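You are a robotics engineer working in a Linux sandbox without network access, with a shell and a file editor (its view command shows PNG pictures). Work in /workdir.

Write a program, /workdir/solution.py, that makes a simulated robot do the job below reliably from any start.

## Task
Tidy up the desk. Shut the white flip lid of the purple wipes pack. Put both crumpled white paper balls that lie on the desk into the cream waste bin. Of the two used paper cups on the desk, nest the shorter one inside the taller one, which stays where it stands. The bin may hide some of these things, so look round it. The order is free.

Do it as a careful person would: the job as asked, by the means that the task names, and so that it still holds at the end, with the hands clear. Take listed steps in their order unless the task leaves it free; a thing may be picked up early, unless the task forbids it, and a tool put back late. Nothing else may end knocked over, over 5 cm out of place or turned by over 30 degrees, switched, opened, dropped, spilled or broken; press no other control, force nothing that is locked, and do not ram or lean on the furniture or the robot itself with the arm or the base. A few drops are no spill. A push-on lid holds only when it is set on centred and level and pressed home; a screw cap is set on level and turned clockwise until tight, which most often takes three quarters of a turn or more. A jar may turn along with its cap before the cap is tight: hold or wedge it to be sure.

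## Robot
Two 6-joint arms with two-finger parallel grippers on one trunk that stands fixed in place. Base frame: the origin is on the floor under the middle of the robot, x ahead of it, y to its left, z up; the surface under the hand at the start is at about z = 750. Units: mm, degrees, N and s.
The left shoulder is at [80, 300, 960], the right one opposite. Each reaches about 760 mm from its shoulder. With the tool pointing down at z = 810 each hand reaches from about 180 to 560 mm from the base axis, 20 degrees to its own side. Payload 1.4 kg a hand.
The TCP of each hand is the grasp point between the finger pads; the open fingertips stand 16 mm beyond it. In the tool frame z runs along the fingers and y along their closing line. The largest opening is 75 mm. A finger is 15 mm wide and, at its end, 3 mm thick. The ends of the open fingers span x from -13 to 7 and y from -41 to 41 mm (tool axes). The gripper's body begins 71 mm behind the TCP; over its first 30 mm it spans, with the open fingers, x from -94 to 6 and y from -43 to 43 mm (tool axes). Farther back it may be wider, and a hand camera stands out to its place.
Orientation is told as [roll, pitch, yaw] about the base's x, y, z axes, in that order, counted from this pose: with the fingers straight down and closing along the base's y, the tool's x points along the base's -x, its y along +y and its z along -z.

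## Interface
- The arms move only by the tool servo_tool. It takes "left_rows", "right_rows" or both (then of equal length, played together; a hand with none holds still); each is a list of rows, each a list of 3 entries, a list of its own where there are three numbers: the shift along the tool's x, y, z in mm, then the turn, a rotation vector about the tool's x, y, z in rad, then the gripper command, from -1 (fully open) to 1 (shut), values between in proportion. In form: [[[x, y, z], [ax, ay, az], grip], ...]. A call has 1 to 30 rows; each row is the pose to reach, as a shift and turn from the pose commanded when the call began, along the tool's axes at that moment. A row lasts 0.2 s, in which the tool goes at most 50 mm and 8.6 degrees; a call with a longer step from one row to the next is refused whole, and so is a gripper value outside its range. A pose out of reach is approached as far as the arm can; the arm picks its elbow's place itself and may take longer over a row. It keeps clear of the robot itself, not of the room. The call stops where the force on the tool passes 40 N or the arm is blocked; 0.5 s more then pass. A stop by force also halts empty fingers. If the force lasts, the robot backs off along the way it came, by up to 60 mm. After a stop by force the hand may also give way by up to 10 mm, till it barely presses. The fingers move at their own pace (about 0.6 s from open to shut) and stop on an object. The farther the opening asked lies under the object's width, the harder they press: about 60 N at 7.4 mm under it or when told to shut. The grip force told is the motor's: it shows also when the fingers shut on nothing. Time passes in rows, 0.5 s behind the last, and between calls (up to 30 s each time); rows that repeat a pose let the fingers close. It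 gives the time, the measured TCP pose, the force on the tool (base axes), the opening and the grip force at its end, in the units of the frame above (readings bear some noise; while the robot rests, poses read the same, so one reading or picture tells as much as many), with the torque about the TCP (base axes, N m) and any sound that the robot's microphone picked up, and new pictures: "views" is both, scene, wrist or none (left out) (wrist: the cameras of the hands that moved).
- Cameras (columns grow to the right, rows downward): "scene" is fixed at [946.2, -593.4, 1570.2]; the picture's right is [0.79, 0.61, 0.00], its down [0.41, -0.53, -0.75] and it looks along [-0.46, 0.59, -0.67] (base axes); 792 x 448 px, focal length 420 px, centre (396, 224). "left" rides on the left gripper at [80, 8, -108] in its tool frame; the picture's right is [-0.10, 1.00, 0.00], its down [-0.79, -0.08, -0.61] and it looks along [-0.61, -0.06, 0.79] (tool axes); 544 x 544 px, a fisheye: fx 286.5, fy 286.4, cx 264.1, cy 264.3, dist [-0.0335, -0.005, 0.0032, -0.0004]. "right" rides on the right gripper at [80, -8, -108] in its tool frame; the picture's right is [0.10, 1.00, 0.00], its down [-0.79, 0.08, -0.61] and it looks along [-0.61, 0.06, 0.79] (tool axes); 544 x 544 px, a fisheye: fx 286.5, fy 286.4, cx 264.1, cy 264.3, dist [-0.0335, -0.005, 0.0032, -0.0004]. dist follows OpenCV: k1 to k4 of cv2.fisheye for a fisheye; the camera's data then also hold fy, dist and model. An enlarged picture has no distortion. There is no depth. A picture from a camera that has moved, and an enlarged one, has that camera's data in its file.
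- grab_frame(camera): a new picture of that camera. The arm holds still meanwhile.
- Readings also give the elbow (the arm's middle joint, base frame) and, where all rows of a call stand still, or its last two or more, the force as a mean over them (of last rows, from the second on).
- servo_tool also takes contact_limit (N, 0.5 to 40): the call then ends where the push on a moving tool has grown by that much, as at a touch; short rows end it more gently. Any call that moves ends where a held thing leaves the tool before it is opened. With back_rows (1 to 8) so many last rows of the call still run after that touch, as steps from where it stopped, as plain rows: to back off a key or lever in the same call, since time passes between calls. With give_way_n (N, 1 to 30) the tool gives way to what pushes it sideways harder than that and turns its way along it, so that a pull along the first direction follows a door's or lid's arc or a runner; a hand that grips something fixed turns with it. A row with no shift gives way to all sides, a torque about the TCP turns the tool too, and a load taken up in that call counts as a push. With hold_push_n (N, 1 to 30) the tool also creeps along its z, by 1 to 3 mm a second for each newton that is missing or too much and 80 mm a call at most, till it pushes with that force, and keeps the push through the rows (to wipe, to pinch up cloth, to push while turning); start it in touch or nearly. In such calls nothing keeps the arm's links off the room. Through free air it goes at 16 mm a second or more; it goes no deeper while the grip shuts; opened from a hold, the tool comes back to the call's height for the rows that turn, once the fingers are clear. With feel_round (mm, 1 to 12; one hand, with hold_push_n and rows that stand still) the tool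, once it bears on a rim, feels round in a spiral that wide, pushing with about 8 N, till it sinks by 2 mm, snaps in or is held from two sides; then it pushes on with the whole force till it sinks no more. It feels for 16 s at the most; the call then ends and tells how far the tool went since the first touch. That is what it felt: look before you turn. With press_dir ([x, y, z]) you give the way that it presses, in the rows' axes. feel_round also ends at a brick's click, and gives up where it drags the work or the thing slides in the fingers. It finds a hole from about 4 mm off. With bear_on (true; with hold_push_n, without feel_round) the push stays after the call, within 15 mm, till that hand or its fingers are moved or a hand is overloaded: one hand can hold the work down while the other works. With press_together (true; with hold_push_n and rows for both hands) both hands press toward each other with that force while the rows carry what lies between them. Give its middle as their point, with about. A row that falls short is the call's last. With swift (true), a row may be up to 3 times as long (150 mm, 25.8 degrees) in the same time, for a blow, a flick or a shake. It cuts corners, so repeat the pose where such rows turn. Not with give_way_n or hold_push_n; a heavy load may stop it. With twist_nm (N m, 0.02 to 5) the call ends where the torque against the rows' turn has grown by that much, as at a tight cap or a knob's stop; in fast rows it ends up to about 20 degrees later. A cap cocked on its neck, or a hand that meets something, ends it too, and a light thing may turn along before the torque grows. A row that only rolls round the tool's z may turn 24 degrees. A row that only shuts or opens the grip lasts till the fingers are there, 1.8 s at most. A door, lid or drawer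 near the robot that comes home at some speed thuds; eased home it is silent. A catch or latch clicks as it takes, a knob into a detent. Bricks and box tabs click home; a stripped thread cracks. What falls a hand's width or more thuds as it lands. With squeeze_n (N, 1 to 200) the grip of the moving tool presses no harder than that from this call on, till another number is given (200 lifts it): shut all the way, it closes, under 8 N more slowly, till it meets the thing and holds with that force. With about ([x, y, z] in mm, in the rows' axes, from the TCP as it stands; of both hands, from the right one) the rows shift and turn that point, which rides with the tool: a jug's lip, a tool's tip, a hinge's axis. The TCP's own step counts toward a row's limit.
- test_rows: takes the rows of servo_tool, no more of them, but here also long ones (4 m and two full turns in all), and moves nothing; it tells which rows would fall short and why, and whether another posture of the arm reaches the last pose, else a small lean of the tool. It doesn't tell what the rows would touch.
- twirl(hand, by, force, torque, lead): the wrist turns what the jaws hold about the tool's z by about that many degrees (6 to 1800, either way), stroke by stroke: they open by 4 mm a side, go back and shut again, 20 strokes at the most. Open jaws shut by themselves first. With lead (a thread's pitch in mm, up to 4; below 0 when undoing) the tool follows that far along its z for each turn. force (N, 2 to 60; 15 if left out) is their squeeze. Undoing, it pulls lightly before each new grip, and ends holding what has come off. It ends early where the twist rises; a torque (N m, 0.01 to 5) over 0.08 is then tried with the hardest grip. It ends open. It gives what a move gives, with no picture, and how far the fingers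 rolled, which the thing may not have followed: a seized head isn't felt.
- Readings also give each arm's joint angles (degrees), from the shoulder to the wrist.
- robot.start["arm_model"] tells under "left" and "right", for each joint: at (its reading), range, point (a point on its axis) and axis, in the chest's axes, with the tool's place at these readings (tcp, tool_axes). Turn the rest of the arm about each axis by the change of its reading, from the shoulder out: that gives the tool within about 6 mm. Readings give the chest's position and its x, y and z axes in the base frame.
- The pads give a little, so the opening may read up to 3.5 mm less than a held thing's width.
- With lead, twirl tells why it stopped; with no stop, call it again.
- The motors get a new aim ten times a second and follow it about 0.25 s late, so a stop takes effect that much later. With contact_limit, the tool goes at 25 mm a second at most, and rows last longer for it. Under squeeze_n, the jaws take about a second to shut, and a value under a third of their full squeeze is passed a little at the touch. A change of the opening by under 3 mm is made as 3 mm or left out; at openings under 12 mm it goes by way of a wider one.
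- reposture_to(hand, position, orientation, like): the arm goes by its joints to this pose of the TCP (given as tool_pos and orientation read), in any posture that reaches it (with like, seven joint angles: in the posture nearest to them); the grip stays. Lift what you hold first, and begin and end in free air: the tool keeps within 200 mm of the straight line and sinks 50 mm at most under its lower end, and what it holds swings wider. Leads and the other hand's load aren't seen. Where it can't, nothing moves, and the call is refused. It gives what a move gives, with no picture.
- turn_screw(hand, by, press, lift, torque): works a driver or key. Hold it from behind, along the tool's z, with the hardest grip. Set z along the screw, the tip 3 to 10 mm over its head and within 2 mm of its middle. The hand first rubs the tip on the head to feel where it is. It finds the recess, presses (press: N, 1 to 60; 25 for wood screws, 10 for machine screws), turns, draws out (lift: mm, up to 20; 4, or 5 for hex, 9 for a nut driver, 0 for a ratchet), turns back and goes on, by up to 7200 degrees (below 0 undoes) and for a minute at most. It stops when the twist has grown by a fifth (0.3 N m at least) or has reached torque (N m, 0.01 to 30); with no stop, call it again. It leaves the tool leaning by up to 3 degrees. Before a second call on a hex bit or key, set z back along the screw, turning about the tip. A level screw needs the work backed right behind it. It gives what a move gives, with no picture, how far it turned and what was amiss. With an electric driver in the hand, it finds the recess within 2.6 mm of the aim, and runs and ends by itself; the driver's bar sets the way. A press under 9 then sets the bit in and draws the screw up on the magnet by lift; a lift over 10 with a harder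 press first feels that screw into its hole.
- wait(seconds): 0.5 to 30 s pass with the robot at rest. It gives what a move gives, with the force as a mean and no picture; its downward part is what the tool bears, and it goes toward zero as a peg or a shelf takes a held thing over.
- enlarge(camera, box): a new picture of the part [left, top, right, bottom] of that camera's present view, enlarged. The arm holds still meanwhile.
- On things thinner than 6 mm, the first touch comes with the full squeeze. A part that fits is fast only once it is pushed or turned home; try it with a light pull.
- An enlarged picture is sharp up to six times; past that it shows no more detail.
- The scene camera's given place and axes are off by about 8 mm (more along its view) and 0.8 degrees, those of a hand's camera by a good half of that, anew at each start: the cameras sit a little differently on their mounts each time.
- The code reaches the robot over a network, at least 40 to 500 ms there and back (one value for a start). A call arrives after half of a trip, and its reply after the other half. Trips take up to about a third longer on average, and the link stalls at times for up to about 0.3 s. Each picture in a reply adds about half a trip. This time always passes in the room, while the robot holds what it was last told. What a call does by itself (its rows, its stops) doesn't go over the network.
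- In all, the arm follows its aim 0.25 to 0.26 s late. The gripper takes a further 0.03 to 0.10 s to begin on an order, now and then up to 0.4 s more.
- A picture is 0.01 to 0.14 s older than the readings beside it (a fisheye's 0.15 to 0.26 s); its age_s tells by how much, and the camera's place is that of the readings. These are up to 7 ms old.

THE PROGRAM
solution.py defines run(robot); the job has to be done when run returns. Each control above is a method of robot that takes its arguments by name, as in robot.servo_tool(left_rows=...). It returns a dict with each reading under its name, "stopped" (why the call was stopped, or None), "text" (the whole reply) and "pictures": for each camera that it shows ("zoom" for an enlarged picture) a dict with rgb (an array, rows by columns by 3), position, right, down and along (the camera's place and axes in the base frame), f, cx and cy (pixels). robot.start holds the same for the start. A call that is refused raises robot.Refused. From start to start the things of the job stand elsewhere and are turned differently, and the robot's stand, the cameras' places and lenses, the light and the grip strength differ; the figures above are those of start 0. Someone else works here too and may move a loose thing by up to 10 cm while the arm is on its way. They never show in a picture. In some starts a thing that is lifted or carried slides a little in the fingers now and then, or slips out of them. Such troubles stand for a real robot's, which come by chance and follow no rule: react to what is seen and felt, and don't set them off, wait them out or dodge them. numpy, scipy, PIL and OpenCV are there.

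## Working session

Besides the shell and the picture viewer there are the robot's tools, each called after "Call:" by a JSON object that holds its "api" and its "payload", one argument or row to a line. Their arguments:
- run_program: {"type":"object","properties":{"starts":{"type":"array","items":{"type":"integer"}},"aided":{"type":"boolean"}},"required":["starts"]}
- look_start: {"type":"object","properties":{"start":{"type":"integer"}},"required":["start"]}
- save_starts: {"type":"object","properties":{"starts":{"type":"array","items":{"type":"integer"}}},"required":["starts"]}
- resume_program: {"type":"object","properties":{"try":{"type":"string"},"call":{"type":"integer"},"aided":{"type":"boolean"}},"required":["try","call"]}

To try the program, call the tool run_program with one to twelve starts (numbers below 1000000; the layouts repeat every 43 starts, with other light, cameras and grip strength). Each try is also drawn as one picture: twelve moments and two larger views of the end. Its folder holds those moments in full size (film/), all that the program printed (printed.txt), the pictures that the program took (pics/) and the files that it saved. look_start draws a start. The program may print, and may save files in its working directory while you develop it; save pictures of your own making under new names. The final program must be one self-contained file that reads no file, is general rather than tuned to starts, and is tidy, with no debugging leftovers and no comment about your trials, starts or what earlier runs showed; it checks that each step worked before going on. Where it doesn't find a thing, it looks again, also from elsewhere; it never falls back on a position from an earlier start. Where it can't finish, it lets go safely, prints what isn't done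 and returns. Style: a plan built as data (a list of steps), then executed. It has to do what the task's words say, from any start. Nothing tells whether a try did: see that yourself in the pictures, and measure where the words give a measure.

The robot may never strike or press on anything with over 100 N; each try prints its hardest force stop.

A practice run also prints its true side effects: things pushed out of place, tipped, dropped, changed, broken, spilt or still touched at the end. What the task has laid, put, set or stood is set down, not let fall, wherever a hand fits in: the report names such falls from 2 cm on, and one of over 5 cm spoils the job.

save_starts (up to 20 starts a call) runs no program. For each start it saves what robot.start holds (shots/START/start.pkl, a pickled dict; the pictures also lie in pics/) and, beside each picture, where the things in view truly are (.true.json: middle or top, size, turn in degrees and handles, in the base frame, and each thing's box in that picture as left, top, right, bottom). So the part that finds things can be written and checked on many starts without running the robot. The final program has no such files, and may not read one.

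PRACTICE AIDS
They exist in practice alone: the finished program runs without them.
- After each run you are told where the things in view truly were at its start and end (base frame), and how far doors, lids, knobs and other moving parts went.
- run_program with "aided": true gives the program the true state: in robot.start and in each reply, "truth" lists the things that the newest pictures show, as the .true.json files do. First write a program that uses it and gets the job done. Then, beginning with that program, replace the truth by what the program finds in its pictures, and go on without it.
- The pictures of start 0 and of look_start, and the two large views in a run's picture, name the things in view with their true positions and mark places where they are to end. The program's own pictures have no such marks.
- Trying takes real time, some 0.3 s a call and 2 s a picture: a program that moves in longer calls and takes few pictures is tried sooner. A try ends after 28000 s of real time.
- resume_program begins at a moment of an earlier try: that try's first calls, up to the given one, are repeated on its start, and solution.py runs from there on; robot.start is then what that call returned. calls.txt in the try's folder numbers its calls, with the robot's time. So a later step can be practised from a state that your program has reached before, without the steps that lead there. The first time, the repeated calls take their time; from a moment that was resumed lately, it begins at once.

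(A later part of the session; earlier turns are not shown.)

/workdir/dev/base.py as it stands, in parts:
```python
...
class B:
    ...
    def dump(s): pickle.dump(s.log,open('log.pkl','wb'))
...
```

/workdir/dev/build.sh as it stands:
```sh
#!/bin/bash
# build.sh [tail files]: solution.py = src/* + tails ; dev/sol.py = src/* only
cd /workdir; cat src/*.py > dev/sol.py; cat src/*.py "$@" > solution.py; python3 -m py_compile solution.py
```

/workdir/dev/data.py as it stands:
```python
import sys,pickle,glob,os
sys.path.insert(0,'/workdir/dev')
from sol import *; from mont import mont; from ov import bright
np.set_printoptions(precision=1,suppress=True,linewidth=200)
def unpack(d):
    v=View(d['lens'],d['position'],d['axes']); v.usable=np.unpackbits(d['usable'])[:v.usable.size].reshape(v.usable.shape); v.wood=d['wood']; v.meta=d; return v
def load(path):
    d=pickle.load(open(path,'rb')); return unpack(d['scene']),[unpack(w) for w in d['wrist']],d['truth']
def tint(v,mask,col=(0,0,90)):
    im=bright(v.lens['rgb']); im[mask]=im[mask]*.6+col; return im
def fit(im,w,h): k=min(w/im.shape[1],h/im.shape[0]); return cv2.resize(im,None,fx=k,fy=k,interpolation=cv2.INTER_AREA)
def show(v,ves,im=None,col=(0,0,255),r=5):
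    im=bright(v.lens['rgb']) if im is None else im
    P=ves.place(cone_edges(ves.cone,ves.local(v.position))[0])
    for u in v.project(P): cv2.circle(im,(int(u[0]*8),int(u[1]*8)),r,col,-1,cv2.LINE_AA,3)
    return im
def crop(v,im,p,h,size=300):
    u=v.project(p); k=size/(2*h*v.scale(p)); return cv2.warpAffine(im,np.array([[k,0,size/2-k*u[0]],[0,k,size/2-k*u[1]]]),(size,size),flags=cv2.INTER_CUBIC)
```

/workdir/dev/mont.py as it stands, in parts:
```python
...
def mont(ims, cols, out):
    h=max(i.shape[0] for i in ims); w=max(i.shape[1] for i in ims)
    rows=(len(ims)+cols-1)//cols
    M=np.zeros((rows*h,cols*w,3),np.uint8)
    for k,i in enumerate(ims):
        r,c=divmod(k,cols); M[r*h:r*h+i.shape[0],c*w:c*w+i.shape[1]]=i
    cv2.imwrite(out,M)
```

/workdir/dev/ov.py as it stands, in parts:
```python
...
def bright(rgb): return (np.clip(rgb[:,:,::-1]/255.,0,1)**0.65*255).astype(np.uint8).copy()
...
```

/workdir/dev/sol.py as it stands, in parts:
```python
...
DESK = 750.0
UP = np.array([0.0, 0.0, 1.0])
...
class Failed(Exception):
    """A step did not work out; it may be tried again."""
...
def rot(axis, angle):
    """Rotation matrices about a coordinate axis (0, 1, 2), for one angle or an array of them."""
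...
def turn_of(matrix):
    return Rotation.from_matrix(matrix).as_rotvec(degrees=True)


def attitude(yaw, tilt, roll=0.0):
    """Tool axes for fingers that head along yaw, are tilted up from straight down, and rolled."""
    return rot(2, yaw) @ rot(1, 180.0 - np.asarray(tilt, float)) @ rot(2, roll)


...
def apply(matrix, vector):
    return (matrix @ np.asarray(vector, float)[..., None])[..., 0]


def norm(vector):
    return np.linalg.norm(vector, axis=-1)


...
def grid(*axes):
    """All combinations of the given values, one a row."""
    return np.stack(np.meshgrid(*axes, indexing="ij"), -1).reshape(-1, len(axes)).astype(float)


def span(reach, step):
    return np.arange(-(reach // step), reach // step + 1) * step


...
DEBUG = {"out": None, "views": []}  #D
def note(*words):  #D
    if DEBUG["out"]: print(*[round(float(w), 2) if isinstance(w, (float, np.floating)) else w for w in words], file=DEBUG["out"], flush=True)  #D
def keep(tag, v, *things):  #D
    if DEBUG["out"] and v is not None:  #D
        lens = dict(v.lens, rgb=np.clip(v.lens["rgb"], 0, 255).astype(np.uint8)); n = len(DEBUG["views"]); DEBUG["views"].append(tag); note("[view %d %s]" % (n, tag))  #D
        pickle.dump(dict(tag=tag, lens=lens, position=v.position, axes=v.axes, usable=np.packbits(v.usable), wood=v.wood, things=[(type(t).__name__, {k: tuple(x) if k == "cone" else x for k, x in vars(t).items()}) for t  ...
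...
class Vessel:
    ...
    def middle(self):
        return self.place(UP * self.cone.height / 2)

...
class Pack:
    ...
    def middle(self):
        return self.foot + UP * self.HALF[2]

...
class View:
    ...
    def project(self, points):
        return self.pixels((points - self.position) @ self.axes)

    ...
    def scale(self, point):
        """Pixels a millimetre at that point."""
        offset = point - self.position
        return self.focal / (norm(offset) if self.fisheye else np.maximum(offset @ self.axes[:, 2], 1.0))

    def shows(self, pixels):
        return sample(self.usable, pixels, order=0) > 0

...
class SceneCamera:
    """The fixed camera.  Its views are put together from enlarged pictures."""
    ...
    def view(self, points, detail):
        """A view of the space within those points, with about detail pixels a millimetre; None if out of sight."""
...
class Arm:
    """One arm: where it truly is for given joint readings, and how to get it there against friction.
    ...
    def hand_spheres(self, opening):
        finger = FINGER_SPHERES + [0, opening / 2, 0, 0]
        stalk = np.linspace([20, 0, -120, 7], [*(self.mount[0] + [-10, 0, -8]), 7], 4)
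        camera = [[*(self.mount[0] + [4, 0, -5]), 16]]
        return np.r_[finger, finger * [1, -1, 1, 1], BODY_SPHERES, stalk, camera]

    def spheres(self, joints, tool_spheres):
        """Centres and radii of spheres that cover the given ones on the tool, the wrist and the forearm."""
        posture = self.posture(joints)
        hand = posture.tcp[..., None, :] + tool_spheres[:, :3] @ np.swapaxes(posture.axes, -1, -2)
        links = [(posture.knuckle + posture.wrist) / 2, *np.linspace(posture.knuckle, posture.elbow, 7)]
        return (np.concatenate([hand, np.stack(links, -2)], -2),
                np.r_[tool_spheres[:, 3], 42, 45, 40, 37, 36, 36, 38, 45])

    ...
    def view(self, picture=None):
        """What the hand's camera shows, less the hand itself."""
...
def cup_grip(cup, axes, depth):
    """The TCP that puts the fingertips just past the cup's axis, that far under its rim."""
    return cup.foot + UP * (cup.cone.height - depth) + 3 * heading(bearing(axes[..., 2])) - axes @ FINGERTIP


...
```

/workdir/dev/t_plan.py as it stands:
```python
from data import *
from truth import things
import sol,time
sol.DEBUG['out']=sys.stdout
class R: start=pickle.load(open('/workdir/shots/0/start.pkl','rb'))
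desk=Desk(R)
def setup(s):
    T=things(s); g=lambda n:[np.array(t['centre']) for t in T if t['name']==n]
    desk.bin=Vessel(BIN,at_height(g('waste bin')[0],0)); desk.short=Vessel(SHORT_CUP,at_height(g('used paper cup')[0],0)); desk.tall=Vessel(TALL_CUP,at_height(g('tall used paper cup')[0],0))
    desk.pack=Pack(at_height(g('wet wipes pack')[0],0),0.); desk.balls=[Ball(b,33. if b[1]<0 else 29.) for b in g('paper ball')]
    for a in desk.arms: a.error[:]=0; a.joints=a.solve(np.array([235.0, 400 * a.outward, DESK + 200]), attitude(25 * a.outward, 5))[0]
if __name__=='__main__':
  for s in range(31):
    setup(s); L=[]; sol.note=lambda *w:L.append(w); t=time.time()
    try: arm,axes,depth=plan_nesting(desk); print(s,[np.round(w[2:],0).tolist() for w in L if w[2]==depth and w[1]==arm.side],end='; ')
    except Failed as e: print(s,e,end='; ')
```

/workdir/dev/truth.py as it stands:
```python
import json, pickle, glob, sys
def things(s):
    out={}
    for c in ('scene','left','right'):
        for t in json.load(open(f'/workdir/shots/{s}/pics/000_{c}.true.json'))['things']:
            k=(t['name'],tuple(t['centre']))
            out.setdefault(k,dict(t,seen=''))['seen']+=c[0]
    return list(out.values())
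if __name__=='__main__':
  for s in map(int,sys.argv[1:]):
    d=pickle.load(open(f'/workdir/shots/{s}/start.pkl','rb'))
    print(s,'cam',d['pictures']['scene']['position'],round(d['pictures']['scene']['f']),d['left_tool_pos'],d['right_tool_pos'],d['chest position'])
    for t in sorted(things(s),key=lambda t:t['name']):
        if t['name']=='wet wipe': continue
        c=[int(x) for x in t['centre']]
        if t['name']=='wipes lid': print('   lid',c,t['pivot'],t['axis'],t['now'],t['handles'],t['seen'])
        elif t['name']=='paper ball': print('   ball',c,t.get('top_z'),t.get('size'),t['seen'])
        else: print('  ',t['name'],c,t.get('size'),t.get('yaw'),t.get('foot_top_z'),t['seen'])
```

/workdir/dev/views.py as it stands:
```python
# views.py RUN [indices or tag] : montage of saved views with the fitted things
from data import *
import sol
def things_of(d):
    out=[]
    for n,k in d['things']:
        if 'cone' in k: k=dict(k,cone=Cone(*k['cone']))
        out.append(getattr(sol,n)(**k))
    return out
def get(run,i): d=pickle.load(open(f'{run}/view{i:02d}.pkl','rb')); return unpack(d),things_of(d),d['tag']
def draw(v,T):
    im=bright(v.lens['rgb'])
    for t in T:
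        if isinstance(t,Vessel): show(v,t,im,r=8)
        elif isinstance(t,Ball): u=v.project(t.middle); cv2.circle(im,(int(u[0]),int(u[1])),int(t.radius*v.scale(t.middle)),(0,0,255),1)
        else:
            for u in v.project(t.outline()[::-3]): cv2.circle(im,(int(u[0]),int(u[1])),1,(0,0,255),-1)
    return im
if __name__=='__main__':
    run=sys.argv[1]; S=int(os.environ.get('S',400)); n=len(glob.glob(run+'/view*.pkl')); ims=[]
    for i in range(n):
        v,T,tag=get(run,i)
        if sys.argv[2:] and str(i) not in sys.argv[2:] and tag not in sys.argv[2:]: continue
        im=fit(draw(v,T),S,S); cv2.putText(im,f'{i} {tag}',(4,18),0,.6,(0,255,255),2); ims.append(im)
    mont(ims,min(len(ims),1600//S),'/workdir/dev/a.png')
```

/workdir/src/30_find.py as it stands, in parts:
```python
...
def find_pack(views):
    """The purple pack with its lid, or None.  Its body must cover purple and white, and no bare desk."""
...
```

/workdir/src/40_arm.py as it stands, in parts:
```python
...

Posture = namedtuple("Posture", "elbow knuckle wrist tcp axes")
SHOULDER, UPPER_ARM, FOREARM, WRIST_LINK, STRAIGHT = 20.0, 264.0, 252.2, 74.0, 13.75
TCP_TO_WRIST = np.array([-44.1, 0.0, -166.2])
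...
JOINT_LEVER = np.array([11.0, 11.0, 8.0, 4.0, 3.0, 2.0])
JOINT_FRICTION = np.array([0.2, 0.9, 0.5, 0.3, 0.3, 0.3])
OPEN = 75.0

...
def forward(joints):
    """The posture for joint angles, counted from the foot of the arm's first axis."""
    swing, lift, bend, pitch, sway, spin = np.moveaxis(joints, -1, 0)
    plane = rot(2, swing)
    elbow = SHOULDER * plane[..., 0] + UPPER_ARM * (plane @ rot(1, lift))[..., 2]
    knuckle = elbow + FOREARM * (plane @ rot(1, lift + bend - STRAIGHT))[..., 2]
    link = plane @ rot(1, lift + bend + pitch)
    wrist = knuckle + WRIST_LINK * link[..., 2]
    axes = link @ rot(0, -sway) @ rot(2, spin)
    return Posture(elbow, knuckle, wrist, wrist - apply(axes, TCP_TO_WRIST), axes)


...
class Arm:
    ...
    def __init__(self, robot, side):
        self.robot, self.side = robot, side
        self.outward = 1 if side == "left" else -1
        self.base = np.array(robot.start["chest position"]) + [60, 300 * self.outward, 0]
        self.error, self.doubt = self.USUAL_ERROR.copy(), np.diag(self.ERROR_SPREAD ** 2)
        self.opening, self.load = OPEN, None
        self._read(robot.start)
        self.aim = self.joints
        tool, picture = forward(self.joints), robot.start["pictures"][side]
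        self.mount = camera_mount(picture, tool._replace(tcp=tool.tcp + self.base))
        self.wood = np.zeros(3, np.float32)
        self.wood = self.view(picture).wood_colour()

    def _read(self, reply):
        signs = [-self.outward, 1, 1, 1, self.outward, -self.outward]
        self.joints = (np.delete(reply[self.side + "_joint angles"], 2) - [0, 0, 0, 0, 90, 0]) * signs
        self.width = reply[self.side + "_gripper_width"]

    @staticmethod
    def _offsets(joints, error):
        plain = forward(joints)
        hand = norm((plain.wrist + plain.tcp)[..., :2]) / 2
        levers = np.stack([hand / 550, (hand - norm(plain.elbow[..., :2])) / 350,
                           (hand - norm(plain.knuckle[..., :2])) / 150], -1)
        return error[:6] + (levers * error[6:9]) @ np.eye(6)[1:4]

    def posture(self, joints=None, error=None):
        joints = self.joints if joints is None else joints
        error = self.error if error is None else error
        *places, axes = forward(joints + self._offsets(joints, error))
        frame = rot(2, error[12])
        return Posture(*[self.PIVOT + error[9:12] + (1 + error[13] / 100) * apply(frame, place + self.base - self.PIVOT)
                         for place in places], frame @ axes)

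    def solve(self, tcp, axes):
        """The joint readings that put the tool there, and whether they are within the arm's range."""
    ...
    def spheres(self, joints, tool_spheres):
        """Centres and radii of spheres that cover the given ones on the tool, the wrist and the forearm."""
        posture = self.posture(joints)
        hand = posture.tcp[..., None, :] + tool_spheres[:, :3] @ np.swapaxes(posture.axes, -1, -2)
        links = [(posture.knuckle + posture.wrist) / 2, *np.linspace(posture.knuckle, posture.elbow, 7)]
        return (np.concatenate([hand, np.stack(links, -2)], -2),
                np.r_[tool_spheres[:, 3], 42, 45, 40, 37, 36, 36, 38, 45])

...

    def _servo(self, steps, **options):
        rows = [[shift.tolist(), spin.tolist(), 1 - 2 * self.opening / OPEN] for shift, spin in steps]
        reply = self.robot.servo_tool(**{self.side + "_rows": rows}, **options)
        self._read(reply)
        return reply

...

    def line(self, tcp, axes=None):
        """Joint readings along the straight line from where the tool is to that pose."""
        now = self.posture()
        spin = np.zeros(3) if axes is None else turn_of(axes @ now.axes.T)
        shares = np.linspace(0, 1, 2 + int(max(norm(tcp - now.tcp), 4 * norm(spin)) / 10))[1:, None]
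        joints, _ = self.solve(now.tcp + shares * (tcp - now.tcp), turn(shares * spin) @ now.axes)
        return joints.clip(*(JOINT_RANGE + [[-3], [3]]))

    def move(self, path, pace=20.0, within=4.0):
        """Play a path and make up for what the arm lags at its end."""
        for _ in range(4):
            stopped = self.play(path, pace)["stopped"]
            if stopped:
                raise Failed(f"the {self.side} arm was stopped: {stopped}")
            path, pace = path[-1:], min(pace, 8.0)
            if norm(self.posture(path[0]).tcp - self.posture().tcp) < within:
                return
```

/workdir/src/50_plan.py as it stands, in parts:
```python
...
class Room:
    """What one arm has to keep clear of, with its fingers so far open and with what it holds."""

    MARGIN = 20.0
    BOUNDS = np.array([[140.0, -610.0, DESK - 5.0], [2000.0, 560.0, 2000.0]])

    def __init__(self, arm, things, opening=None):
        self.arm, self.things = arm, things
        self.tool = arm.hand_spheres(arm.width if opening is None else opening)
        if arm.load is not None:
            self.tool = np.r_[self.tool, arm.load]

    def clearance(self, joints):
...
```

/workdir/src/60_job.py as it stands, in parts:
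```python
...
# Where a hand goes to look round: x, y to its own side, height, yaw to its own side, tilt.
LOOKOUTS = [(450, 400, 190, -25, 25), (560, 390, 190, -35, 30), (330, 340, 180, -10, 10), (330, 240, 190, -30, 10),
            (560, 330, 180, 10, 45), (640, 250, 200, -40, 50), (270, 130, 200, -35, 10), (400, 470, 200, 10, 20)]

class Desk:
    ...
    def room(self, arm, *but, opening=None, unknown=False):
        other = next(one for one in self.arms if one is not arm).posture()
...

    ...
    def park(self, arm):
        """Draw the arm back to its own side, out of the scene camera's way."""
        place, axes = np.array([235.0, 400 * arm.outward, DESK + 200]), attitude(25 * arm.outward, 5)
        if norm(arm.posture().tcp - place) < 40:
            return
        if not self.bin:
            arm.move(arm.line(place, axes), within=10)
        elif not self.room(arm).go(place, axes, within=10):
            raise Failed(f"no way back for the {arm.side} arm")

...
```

```bash
cd /workdir; python3 - <<'E'
p='src/40_arm.py'; s=open(p).read()
s=s.replace('''JOINT_FRICTION = np.array([0.2, 0.9, 0.5, 0.3, 0.3, 0.3])
''','''JOINT_FRICTION = np.array([0.2, 0.85, 0.32, 0.22, 0.23, 0.2])
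JOINT_SAG = np.array([0.0, 0.0, 0.17, 0.0, 0.0, 0.0])
''')
s=s.replace('''        self._read(robot.start)
        self.aim = self.joints
''','''        self._read(robot.start)
        self.aim, self.way = None, np.zeros(6)
''')
s=s.replace('''        signs = [-self.outward, 1, 1, 1, self.outward, -self.outward]
        self.joints = (np.delete(reply[self.side + "_joint angles"], 2) - [0, 0, 0, 0, 90, 0]) * signs
        self.width = reply[self.side + "_gripper_width"]

    @staticmethod
    def _offsets(joints, error):
        plain = forward(joints)
        hand = norm((plain.wrist + plain.tcp)[..., :2]) / 2
        levers = np.stack([hand / 550, (hand - norm(plain.elbow[..., :2])) / 350,
                           (hand - norm(plain.knuckle[..., :2])) / 150], -1)
        return error[:6] + (levers * error[6:9]) @ np.eye(6)[1:4]
''','''        signs = [-self.outward, 1, 1, 1, self.outward, -self.outward]
        self.readings = list(reply[self.side + "_joint angles"])
        self.joints = (np.delete(self.readings, 2) - [0, 0, 0, 0, 90, 0]) * signs
        self.width = reply[self.side + "_gripper_width"]

    @staticmethod
    def _levers(joints):
        """How hard the hand's weight pulls on the second, third and fourth joint; about 1 at full stretch."""
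        plain = forward(joints)
        hand = norm((plain.wrist + plain.tcp)[..., :2]) / 2
        return np.stack([hand / 550, (hand - norm(plain.elbow[..., :2])) / 350,
                         (hand - norm(plain.knuckle[..., :2])) / 150], -1)

    def _offsets(self, joints, error):
        return error[:6] + (self._levers(joints) * error[6:9]) @ np.eye(6)[1:4]
''')
a=s.index("    def _servo(self"); b=s.index("    def line(self")
s=s[:a]+'''    def _anchor(self):
        """Command the pose that the arm is in, so that its aim is known from here on."""
        self.aim, self.way = self.joints, np.zeros(6)
        tool = forward(self.joints)
        angles = Rotation.from_matrix(tool.axes @ attitude(0, 0).T).as_euler("xyz", degrees=True)
        try:
            self._read(self.robot.reposture_to(hand=self.side, position=(tool.tcp + self.base).tolist(),
                                               orientation=angles.tolist(), like=self.readings))
        except self.robot.Refused as refusal:
            note("anchor refused", refusal)  #D
            pass
        note("  anchor", self.joints - self.aim)  #D

    def _servo(self, steps, **options):
        rows = [[shift.tolist(), spin.tolist(), 1 - 2 * self.opening / OPEN] for shift, spin in steps]
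        reply = self.robot.servo_tool(**{self.side + "_rows": rows}, **options)
        self._read(reply)
        if reply["stopped"]:
            self.aim = None
        return reply

    def grip(self, opening, rows=3, **options):
        self.opening = float(np.clip(opening, 0, OPEN))
        return self._servo(np.zeros((rows, 2, 3)), **options)

    def play(self, path, pace=20.0, trim=False, **options):
        """Go through the joint readings of path, by pace millimetres a row, aiming past them by the friction.

        With trim, a joint that goes on the same way as before is just aimed farther by what it lacks."""
        if self.aim is None:
            self._anchor()
        before = self.joints  #D
        at, aims = self.joints, [self.aim]
        for joints in path:
            moves, way = np.abs(joints - at) > 0.09, np.sign(joints - at)
            friction = JOINT_FRICTION * [1, self._levers(joints)[0], 1, 1, 1, 1]
            aim = np.where(trim & (way == self.way), aims[-1] + joints - at, joints - JOINT_SAG + way * friction)
            self.way, at = np.where(moves, way, self.way), np.where(moves, joints, at)
            aims.extend(np.linspace(aims[-1], np.where(moves, aim, aims[-1]), 41)[1:])
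        self.aim, tool = aims[-1], forward(np.array(aims))
        turns = norm(turn_of(tool.axes[1:] @ np.swapaxes(tool.axes[:-1], 1, 2)))
        length = np.r_[0, np.cumsum(np.maximum(norm(np.diff(tool.tcp, axis=0)), 5 * turns) + 1e-6)]
        count = int(np.clip(np.ceil(length[-1] / pace), 1, 29))
        rows = np.searchsorted(length, length[-1] * np.r_[1:count + 1, count] / count - 1e-9)
        reply = self._servo(zip((tool.tcp[rows] - tool.tcp[0]) @ tool.axes[0],
                                np.radians(turn_of(tool.axes[0].T @ tool.axes[rows]))), **options)
        note("  play", count, "want", path[-1] - before, "left", path[-1] - self.joints, self.posture(path[-1]).tcp - self.posture().tcp, "at", self.joints[1:3], reply["stopped"] or "") if DEBUG.get("play") else 0  #D
        return reply

'''+s[b:]
a=s.index("    def move(self")
s=s[:a]+'''    def move(self, path, pace=20.0, within=4.0):
        """Play a path and make up for what the arm lags at its end."""
        for attempt in range(3):
            stopped = self.play(path, pace, trim=attempt > 0)["stopped"]
            lag = norm(self.posture(path[-1]).tcp - self.posture().tcp)
            if stopped or lag > 30:
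                self.aim = None
                raise Failed(f"the {self.side} arm was held up: {stopped or 'it lags behind'}")
            if lag < within:
                return
            path, pace = path[-1:], min(pace, 8.0)

'''
open(p,'w').write(s)
p='src/50_plan.py'; s=open(p).read()
s=s.replace("[2000.0, 560.0, 2000.0]","[2000.0, 505.0, 2000.0]")
open(p,'w').write(s)
p='src/60_job.py'; s=open(p).read()
s=s.replace("(450, 400, 190, -25, 25), (560, 390, 190, -35, 30)","(450, 380, 190, -25, 25), (560, 360, 190, -35, 30)").replace("(400, 470, 200, 10, 20)","(400, 400, 220, 10, 20)")
s=s.replace("np.array([235.0, 400 * arm.outward, DESK + 200]), attitude(25 * arm.outward, 5)","np.array([235.0, 375 * arm.outward, DESK + 200]), attitude(20 * arm.outward, 5)")
open(p,'w').write(s)
E
bash dev/build.sh; cd dev; python3 - <<'E'
import pickle
d=pickle.load(open('/workdir/shots/0/start.pkl','rb'))
print([ (j['range']) for j in d['arm_model']['right']['joints']] if 'joints' in d['arm_model']['right'] else d['arm_model']['right'])
E
cat > t10.py <<'E'
from t_plan import *
sol.note=lambda *w:None
arm=desk.arms[1]
for s in (6,8,5,7,19,29):
    setup(s); print('==',s,desk.bin.foot[:2],desk.short.foot[:2],desk.tall.foot[:2],desk.balls[0].middle[:2],desk.balls[1].middle[:2])
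    tilts=np.arange(40,96,5); yaws=span(100,5); yaw,tilt=grid(yaws,tilts).T; axes=attitude(yaw,tilt)
    def best(room,*pl):
        out=np.full(len(axes),np.inf)
        for p in pl:
            j,w=arm.solve(p,axes); out=np.minimum(out,np.where(w,room.clearance(j),-99))
        o=out.reshape(len(yaws),-1); return ' '.join('%d:%d@%d'%(t,c,yaws[i]) for t,c,i in zip(tilts,o.max(0),o.argmax(0)) if c>-99)
    for depth in (40,28,20):
        g=cup_grip(desk.short,axes,depth); print(' pick',depth,best(desk.room(arm,desk.short,opening=75),g,g+UP*60))
    g=cup_grip(desk.tall,axes,-12); print(' place',best(desk.room(arm,desk.short,desk.tall,opening=75),g,g+UP*70))
E
python3 t10.py
```

```text
{'at': [-0.29, 26.81, 0.0, 93.24, 59.61, 89.55, -0.23], 'range': [[-148.0, 173.0], [-88.0, 118.0], [0.0, 0.0], [2.0, 175.0], [-88.0, 88.0], [2.0, 178.0], [-118.0, 118.0]], 'point': [[60.0, -300.0, -40.9], [80.0, -300.1, 0.0], [80.0, -300.1, 0.0], [199.1, -300.7, 235.6], [441.2, -301.9, 164.9], [481.1, -302.1, 91.1], [441.8, -301.6, 55.6]], 'axis': [[0.0, 0.0, 1.0], [0.005, 1.0, 0.0], [0.0, 0.0, 0.0], [0.005, 1.0, 0.0], [0.005, 1.0, 0.0], [-1.0, 0.005, -0.0059], [0.006, 0.0078, -1.0]], 'slides': [False, False, False, False, False, False, False], 'tcp': [398.6, -300.6, -75.7], 'tool_axes': [[-1.0, 0.0009, -0.006], [0.0009, 1.0, 0.0078], [0.006, 0.0078, -1.0]]}
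== 6 [513. -76.] [ 599. -359.] [ 824. -293.] [ 722. -298.] [487. 205.]
 pick 40 40:59@-15 45:59@-15 50:59@-25 55:49@0 60:36@-25 65:23@45 70:10@35 75:-2@-35 80:-14@-50 85:-25@50 90:-37@-60
 pick 28 40:71@50 45:71@-15 50:71@25 55:61@-20 60:48@-25 65:35@-30 70:22@35 75:9@-40 80:-2@-25 85:-13@0 90:-25@-50
 pick 20 40:79@5 45:79@-15 50:79@0 55:69@20 60:56@-20 65:43@25 70:30@-25 75:17@-35 80:5@60 85:-5@5 90:-17@45
 place 80:9@-10 85:6@20 90:0@-20 95:-6@-20
== 8 [ 486. -162.] [ 445. -394.] [ 712. -169.] [ 722. -348.] [487. 155.]
 pick 40 40:59@50 45:59@40 50:59@30 55:49@5 60:36@45 65:23@-10 70:10@30 75:-2@20 80:-14@-55 85:-25@-65
 pick 28 40:70@65 45:71@55 50:71@50 55:61@60 60:48@15 65:35@25 70:22@15 75:9@-50 80:-2@-55 85:-13@-60
 pick 20 40:70@65 45:73@55 50:78@50 55:69@30 60:56@50 65:43@5 70:30@-20 75:17@40 80:5@-50 85:-5@45
 place 55:-18@35 60:-15@45 65:-15@50 70:-19@55 75:-19@60 80:-14@65 85:-3@70 90:-2@70 95:1@70
== 5 [559.  -8.] [ 507. -274.] [766. -95.] [ 772. -248.] [537. 255.]
 pick 40 40:59@-40 45:59@-40 50:59@-15 55:49@20 60:36@-40 65:23@-30 70:10@50 75:-2@-55 80:-14@40 85:-25@50
 pick 28 40:71@25 45:71@-30 50:71@-15 55:61@-15 60:48@-40 65:35@-25 70:22@-5 75:9@-55 80:-2@-60 85:-13@55
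 pick 20 40:79@40 45:79@15 50:79@55 55:69@30 60:56@-40 65:43@-45 70:30@-30 75:17@-15 80:5@-35 85:-5@-60
 place 70:-8@25 75:9@40 80:15@45 85:21@50 90:21@50 95:21@50
== 7 [453. -44.] [ 458. -267.] [ 825. -281.] [ 722. -298.] [487. 205.]
 pick 40 40:59@80 45:59@80 50:59@80 55:49@30 60:36@10 65:23@-5 70:10@25 75:-2@65 80:-14@-45 85:-25@-50
 pick 28 40:71@90 45:71@80 50:71@70 55:61@85 60:48@25 65:35@65 70:22@-15 75:9@-10 80:-2@-35 85:-13@-45
 pick 20 40:71@90 45:79@90 50:79@95 55:69@80 60:56@45 65:43@55 70:30@10 75:17@-15 80:5@50 85:-5@50
 place 80:9@-5 85:11@-15 90:11@-20 95:4@-20
== 19 [524. -20.] [ 598. -282.] [750. -50.] [ 772. -248.] [537. 255.]
 pick 40 40:59@-15 45:59@-15 50:59@15 55:49@-20 60:36@20 65:23@10 70:10@0 75:-2@-5 80:-14@25 85:-25@-40 90:-37@-50
 pick 28 40:71@30 45:71@-5 50:71@20 55:61@-10 60:48@-20 65:35@65 70:22@-15 75:9@-35 80:-2@-40 85:-13@0 90:-25@-45
 pick 20 40:79@50 45:79@40 50:79@35 55:69@70 60:56@70 65:43@-20 70:30@-15 75:17@-15 80:5@0 85:-5@-25 90:-17@-45
 place 70:-28@15 75:-8@45 80:7@50 85:11@55 90:10@55 95:10@55
== 29 [490. -75.] [ 402. -307.] [ 825. -272.] [ 722. -298.] [487. 205.]
 pick 40 40:59@60 45:59@10 50:59@5 55:49@50 60:36@-50 65:23@-25 70:10@70 75:-2@-65 80:-14@-60 85:-25@-55
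 pick 28 40:71@65 45:71@55 50:71@15 55:61@-5 60:48@-35 65:35@-50 70:22@-55 75:9@-50 80:-2@-60 85:-13@-55
 pick 20 40:79@70 45:79@40 50:79@40 55:69@5 60:56@-20 65:43@-40 70:30@55 75:17@-55 80:5@55 85:-5@50
 place 80:14@-5 85:10@-10 90:2@-15 95:3@-15
```

```bash
cd /workdir; ls runs/013_start0/film runs/013_start0/pics | head -30; cat > dev/tail_armpic.py <<'E'


def run(robot):
    DEBUG["out"]=open('out.txt','w'); DEBUG["play"]=1
    arm=Arm(robot,'left'); scene=SceneCamera(robot); L=[]
    for q in ([0,20,90,30,0,0],[0,50,32,40,0,0],[8,55,40,30,-60,40]):
        arm.move([np.array(q,float)])
        p=arm.posture(); P=np.array([p.elbow,p.knuckle,p.wrist,p.tcp]); v=scene.view(np.concatenate([P+d for d in grid(*[[-80,80]]*3)]),1.3)
        keep('arm',v); L.append(arm.joints)
    arm=Arm(robot,'right'); arm.move([np.array([-10,10,90,50,0,0.])])
    for q in ([-10,45,50,40,0,0],[-4,55,40,30,60,-40]):
        arm.move([np.array(q,float)])
        p=arm.posture(); P=np.array([p.elbow,p.knuckle,p.wrist,p.tcp]); v=scene.view(np.concatenate([P+d for d in grid(*[[-80,80]]*3)]),1.3)
        keep('arm',v); L.append(arm.joints)
    pickle.dump(L,open('q.pkl','wb'))
E
bash dev/build.sh dev/tail_armpic.py
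```

```text
runs/013_start0/film:
00_0s.png
01_18s.png
02_30s.png
03_46s.png
04_58s.png
05_74s.png
06_86s.png
07_104s.png
08_116s.png
09_136s.png
10_154s.png
11_180s.png

runs/013_start0/pics:
000_left.json
000_left.png
000_right.json
000_right.png
000_scene.json
000_scene.png
```

Call:
{"api": "run_program", "payload": {
  "starts": [0],
  "aided": true
}}

```text
start 0: the program ran to its end; ended at 30 s after 19 calls; force stops 0; side effects: none; picture: runs/014_start0/film.png
truly, at the start (base frame, mm): wipes lid middle [660.0, 204.0, 845.0], turned to 100.0 degrees (shut 0.0, open 150.0); paper ball middle [722.0, -298.0, 773.0]; waste bin middle [477.0, -80.0, 878.0], turned 95.0 degrees; paper ball middle [487.0, 205.0, 768.0]; used paper cup middle [481.0, -304.0, 799.0], turned 2.0 degrees; tall used paper cup middle [674.0, -156.0, 808.0], turned 152.0 degrees; wet wipe middle [660.0, 170.0, 799.0], its own corners [[592.0, 132.0, 798.0], [593.0, 203.0, 802.0], [728.0, 203.0, 802.0], [727.0, 132.0, 798.0]], 36% lying open; wet wipes pack middle [660.0, 170.0, 781.0], turned -90.0 degrees
truly, at the end (base frame, mm): wipes lid middle [660.0, 204.0, 845.0], turned to 100.0 degrees (shut 0.0, open 150.0); paper ball middle [722.0, -298.0, 773.0]; waste bin middle [477.0, -80.0, 878.0], turned 95.0 degrees; paper ball middle [487.0, 205.0, 768.0]; used paper cup middle [481.0, -304.0, 799.0], turned 2.0 degrees; tall used paper cup middle [674.0, -156.0, 808.0], turned 152.0 degrees; wet wipe middle [660.0, 170.0, 799.0], its own corners [[592.0, 132.0, 798.0], [593.0, 203.0, 802.0], [728.0, 203.0, 802.0], [727.0, 132.0, 798.0]], 36% lying open; bottle cap middle [855.0, -387.0, 940.0], turned -90.0 degrees; wet wipes pack middle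 [660.0, 170.0, 781.0], turned -90.0 degrees; drinking bottle middle [855.0, -385.0, 845.0], turned -90.0 degrees; forward arrow key middle [871.0, -170.0, 766.0], slid to -0.0 (shut 0.0, open 1.0); down arrow key middle [871.0, -151.0, 766.0], slid to -0.0 (shut 0.0, open 1.0); up arrow key middle [871.0, -132.0, 766.0], slid to -0.0 (shut 0.0, open 1.0); earbud case lid middle [864.0, 180.0, 771.0], turned to -0.0 degrees (shut 0.0, open 105.0); end key middle [889.0, -171.0, 766.0], slid to -0.0 (shut 0.0, open 1.0); back arrow key middle [870.0, -113.0, 766.0], slid to -0.0 (shut 0.0, open 1.0)
truly, parts that move: wipes lid turns from 0 (shut) to 150 (open) degrees: 100 at the start, 100 to 100 on the way, 100 at the end; small notebook cover turns from 0 (shut) to 175 (open) degrees: -0 at the start, -0 to -0 on the way, -0 at the end; earbud case lid turns from 0 (shut) to 105 (open) degrees: -0 at the start, -0 to -0 on the way, -0 at the end; ctrl key slides from 0 (shut) to 1 (open) mm: -0 at the start, -0 to -0 on the way, -0 at the end; fn key slides from 0 (shut) to 1 (open) mm: -0 at the start, -0 to -0 on the way, -0 at the end; shift key slides from 0 (shut) to 1 (open) mm: -0 at the start, -0 to -0 on the way, -0 at the end; caps key slides from 0 (shut) to 1 (open) mm: -0 at the start, -0 to -0 on the way, -0 at the end; lock key slides from 0 (shut) to 1 (open) mm: -0 at the start, -0 to -0 on the way, -0 at the end
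```

```bash
cd /workdir; cat runs/014_start0/out.txt | cut -c1-200; cd dev; cat > t11.py <<'E'
from t_plan import *
from views import get
run='../runs/014_start0'; Q=pickle.load(open(run+'/q.pkl','rb')); ims=[]
for i in (1,2,3,4):
    v,_,_=get(run,i); arm=desk.arms[i>2]; im=bright(v.lens['rgb']); arm.error[:]=0; arm.error[9:12]=[5,-2,0]
    c,r=arm.spheres(Q[i],arm.hand_spheres(75)); n=len(arm.hand_spheres(75))
    for k,(p,rr) in enumerate(zip(c,r)):
        if rr<15: continue
        u=v.project(p); cv2.circle(im,(int(u[0]),int(u[1])),int(rr*v.scale(p)),(0,0,255) if k>=n else (0,255,255),1,cv2.LINE_AA)
    ims.append(fit(im,800,520))
mont(ims,2,'/workdir/dev/a.png')
E
python3 t11.py
```

```text
  anchor [0. 0. 0. 0. 0. 0.]
  play 11 want [ -0.3  -6.6  -3.2 -30.2   0.4  -0.3] left [-0.1  0.  -0.1 -0.2  0.  -0.1] [ 1.2 -0.9  1. ] at [20.  90.1] 
[view 0 arm]
  play 9 want [ -0.1  30.  -58.1   9.8   0.   -0.1] left [ 0.  -1.6  4.1 -1.9 -0.2  0.2] [-2.2 -0.4 -6.3] at [51.6 27.9] 
  play 3 want [ 0.  -1.6  4.1 -1.9 -0.2  0.2] left [ 0.  -0.1  0.  -0.1  0.   0. ] [0.1 0.  1.4] at [50.1 32. ] 
[view 1 arm]
  play 16 want [  8.    4.9   8.  -10.1 -60.   40. ] left [ 0.  -0.2  0.  -0.4 -0.3 -0.3] [ 0.1 -0.6  3.3] at [55.2 40. ] 
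[view 2 arm]
  anchor [0. 0. 0. 0. 0. 0.]
  play 9 want [ -9.7 -16.8  -3.2  -9.6  -0.5   0.2] left [ 0.   0.  -0.1 -0.2  0.2 -0.1] [1.2 0.3 0.8] at [10.  90.1] 
  play 11 want [  0.   35.  -40.1 -10.2   0.2  -0.1] left [ 0.2 -0.2 -0.1  0.1 -0.1  0.1] [0.2 1.9 2.4] at [45.2 50.1] 
[view 3 arm]
  play 21 want [  6.2   9.8 -10.1  -9.9  59.9 -39.9] left [-0.1 -0.3  0.7  0.2  0.3 -0.4] [-2.  -0.5 -1.5] at [55.3 39.3] 
[view 4 arm]
```

View /workdir/dev/a.png

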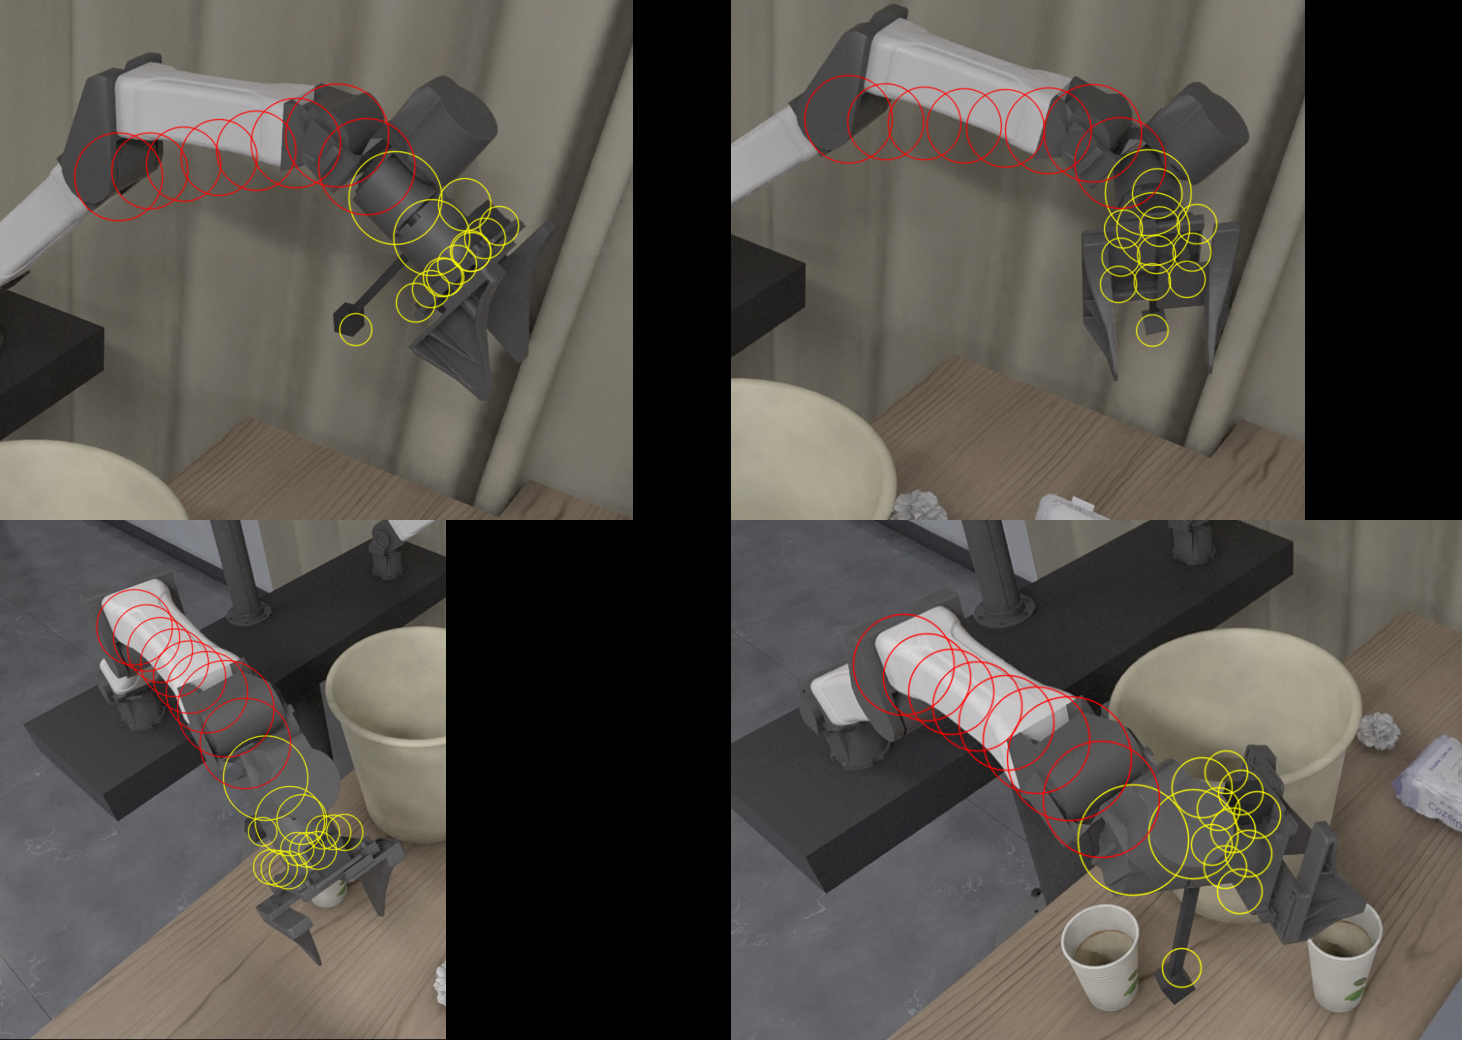

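```bash
cd /workdir; python3 - <<'E'
p='src/40_arm.py'; s=open(p).read()
s=s.replace('"elbow knuckle wrist tcp axes"','"elbow crook knuckle motor wrist tcp axes"')
s=s.replace('''    link = plane @ rot(1, lift + bend + pitch)
''','''    crook = knuckle - 245 * (plane @ rot(1, lift + bend))[..., 2]
    link = plane @ rot(1, lift + bend + pitch)
''')
s=s.replace("return Posture(elbow, knuckle, wrist, wrist - apply(axes, TCP_TO_WRIST), axes)","return Posture(elbow, crook, knuckle, wrist - 80 * link[..., 0], wrist, wrist - apply(axes, TCP_TO_WRIST), axes)")
s=s.replace('''        links = [(posture.knuckle + posture.wrist) / 2, *np.linspace(posture.knuckle, posture.elbow, 7)]
        return (np.concatenate([hand, np.stack(links, -2)], -2),
                np.r_[tool_spheres[:, 3], 42, 45, 40, 37, 36, 36, 38, 45])''','''        links = [*np.linspace(posture.motor, posture.wrist, 3)[:2], (posture.knuckle + posture.wrist) / 2,
                 *np.linspace(posture.knuckle, posture.crook, 8), posture.elbow]
        return (np.concatenate([hand, np.stack(links, -2)], -2),
                np.r_[tool_spheres[:, 3], 42, 36, 40, 43, 38, 34, 32, 32, 32, 34, 40, 45])''')
open(p,'w').write(s)
E
bash dev/build.sh; cd dev; python3 t11.py; python3 t10.py | grep -v pick
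```

```text
== 6 [513. -76.] [ 599. -359.] [ 824. -293.] [ 722. -298.] [487. 205.]
 place 80:9@-10 85:6@20 90:0@-20 95:-6@-20
== 8 [ 486. -162.] [ 445. -394.] [ 712. -169.] [ 722. -348.] [487. 155.]
 place 55:-18@35 60:-13@45 65:-13@50 70:-17@55 75:-12@60 80:-6@65 85:-1@70 90:2@70 95:3@70
== 5 [559.  -8.] [ 507. -274.] [766. -95.] [ 772. -248.] [537. 255.]
 place 70:-6@25 75:9@40 80:15@45 85:21@50 90:21@50 95:21@50
== 7 [453. -44.] [ 458. -267.] [ 825. -281.] [ 722. -298.] [487. 205.]
 place 80:9@-5 85:11@-15 90:11@-20 95:4@-20
== 19 [524. -20.] [ 598. -282.] [750. -50.] [ 772. -248.] [537. 255.]
 place 70:-28@15 75:-6@45 80:7@50 85:11@55 90:10@55 95:10@55
== 29 [490. -75.] [ 402. -307.] [ 825. -272.] [ 722. -298.] [487. 205.]
 place 80:14@-5 85:10@-10 90:5@-15 95:4@-15
```

View /workdir/dev/a.png

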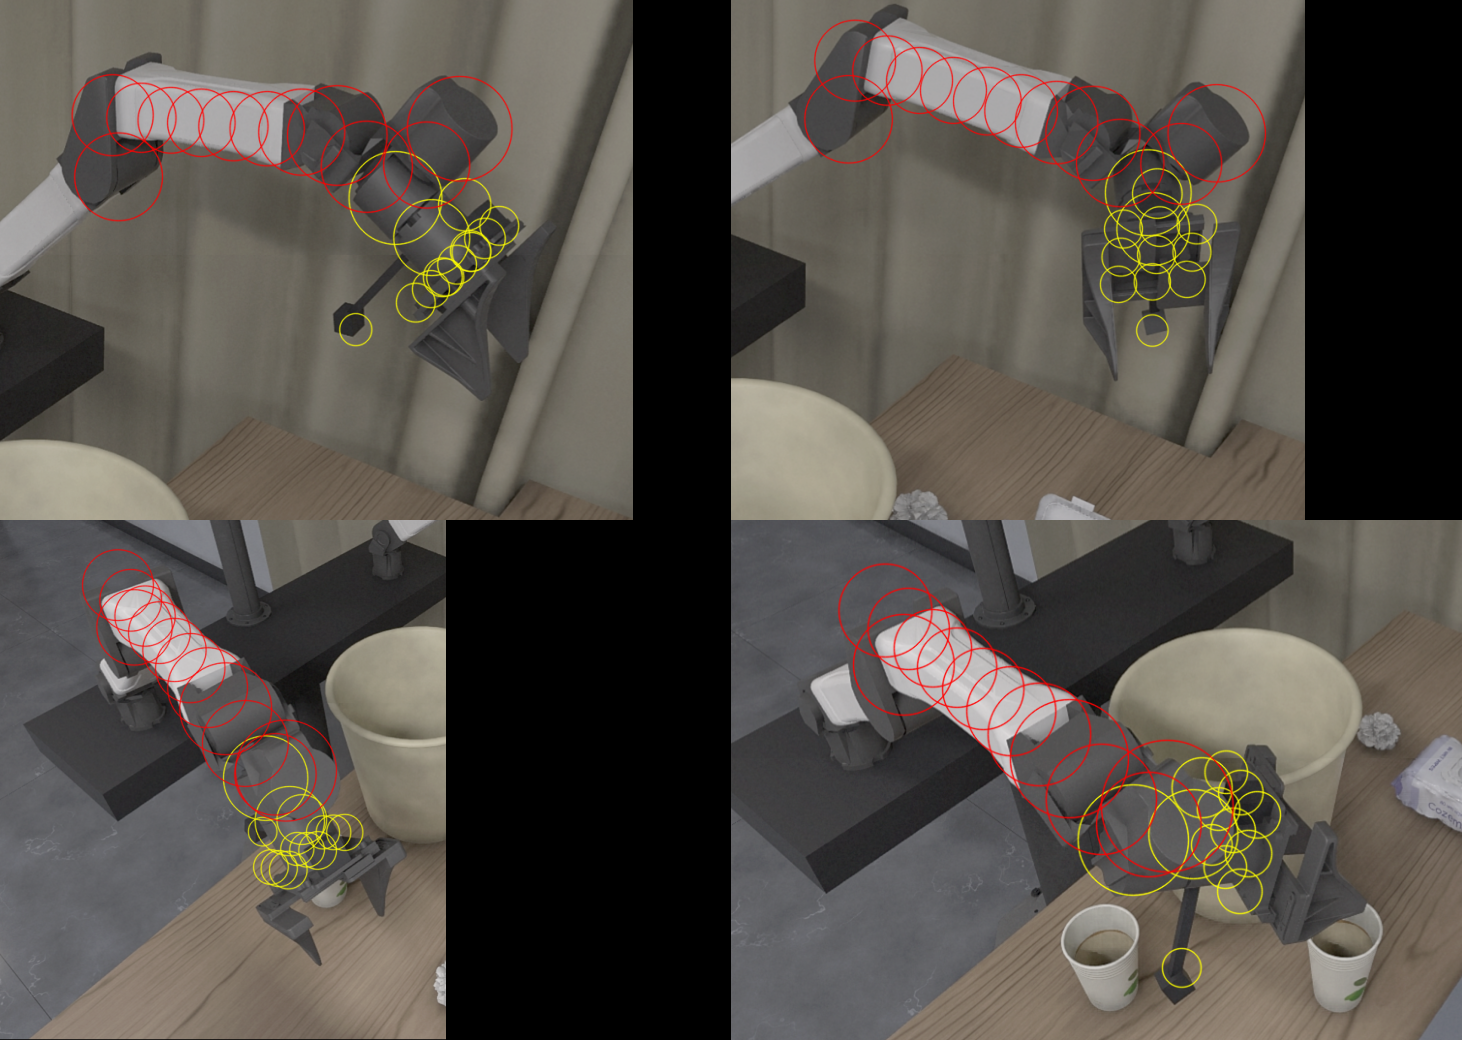

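```bash
cd /workdir/dev; cat > t12.py <<'E'
from data import *
ims=[]
for f in sorted(glob.glob('../runs/00[89]*/data.pkl'))[:4]:
    sc,W,truth=load(f); P=[t for t in truth if t['name']=='wet wipes pack'] if isinstance(truth,list) else None
    pk=find_pack([sc]); print(f,pk.foot,pk.yaw,pk.lid_open,len(W),[np.round(w.scale(pk.middle),1) for w in W])
    vs=[sc]+sorted([w for w in W if w.shows(w.project(pk.middle)[None])[0]],key=lambda w:-w.scale(pk.middle))[:3]
    for v in (vs+[sc]*3)[:4]: ims.append(crop(v,bright(v.lens['rgb']),pk.middle+UP*20,130,380))
mont(ims,4,'/workdir/dev/a.png')
E
python3 t12.py
```

```text
../runs/008_start0/data.pkl [671. 175. 750.] -14.0 False 10 [np.float64(0.7), np.float64(0.5), np.float64(0.6), np.float64(0.7), np.float64(0.9), np.float64(0.5), np.float64(0.4), np.float64(0.4), np.float64(0.4), np.float64(0.5)]
../runs/008_start13/data.pkl [619. 110. 750.] -1.0 True 9 [np.float64(0.7), np.float64(0.5), np.float64(0.6), np.float64(0.6), np.float64(0.9), np.float64(0.5), np.float64(0.4), np.float64(0.5), np.float64(0.6)]
../runs/009_start1/data.pkl [660. 115. 750.] -1.0 True 10 [np.float64(0.6), np.float64(0.5), np.float64(0.6), np.float64(0.6), np.float64(0.8), np.float64(0.5), np.float64(0.4), np.float64(0.4), np.float64(0.4), np.float64(0.6)]
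../runs/009_start10/data.pkl [717. 219. 750.] 1.0 True 10 [np.float64(0.6), np.float64(0.5), np.float64(0.6), np.float64(0.7), np.float64(0.8), np.float64(0.4), np.float64(0.4), np.float64(0.4), np.float64(0.4), np.float64(0.5)]
```

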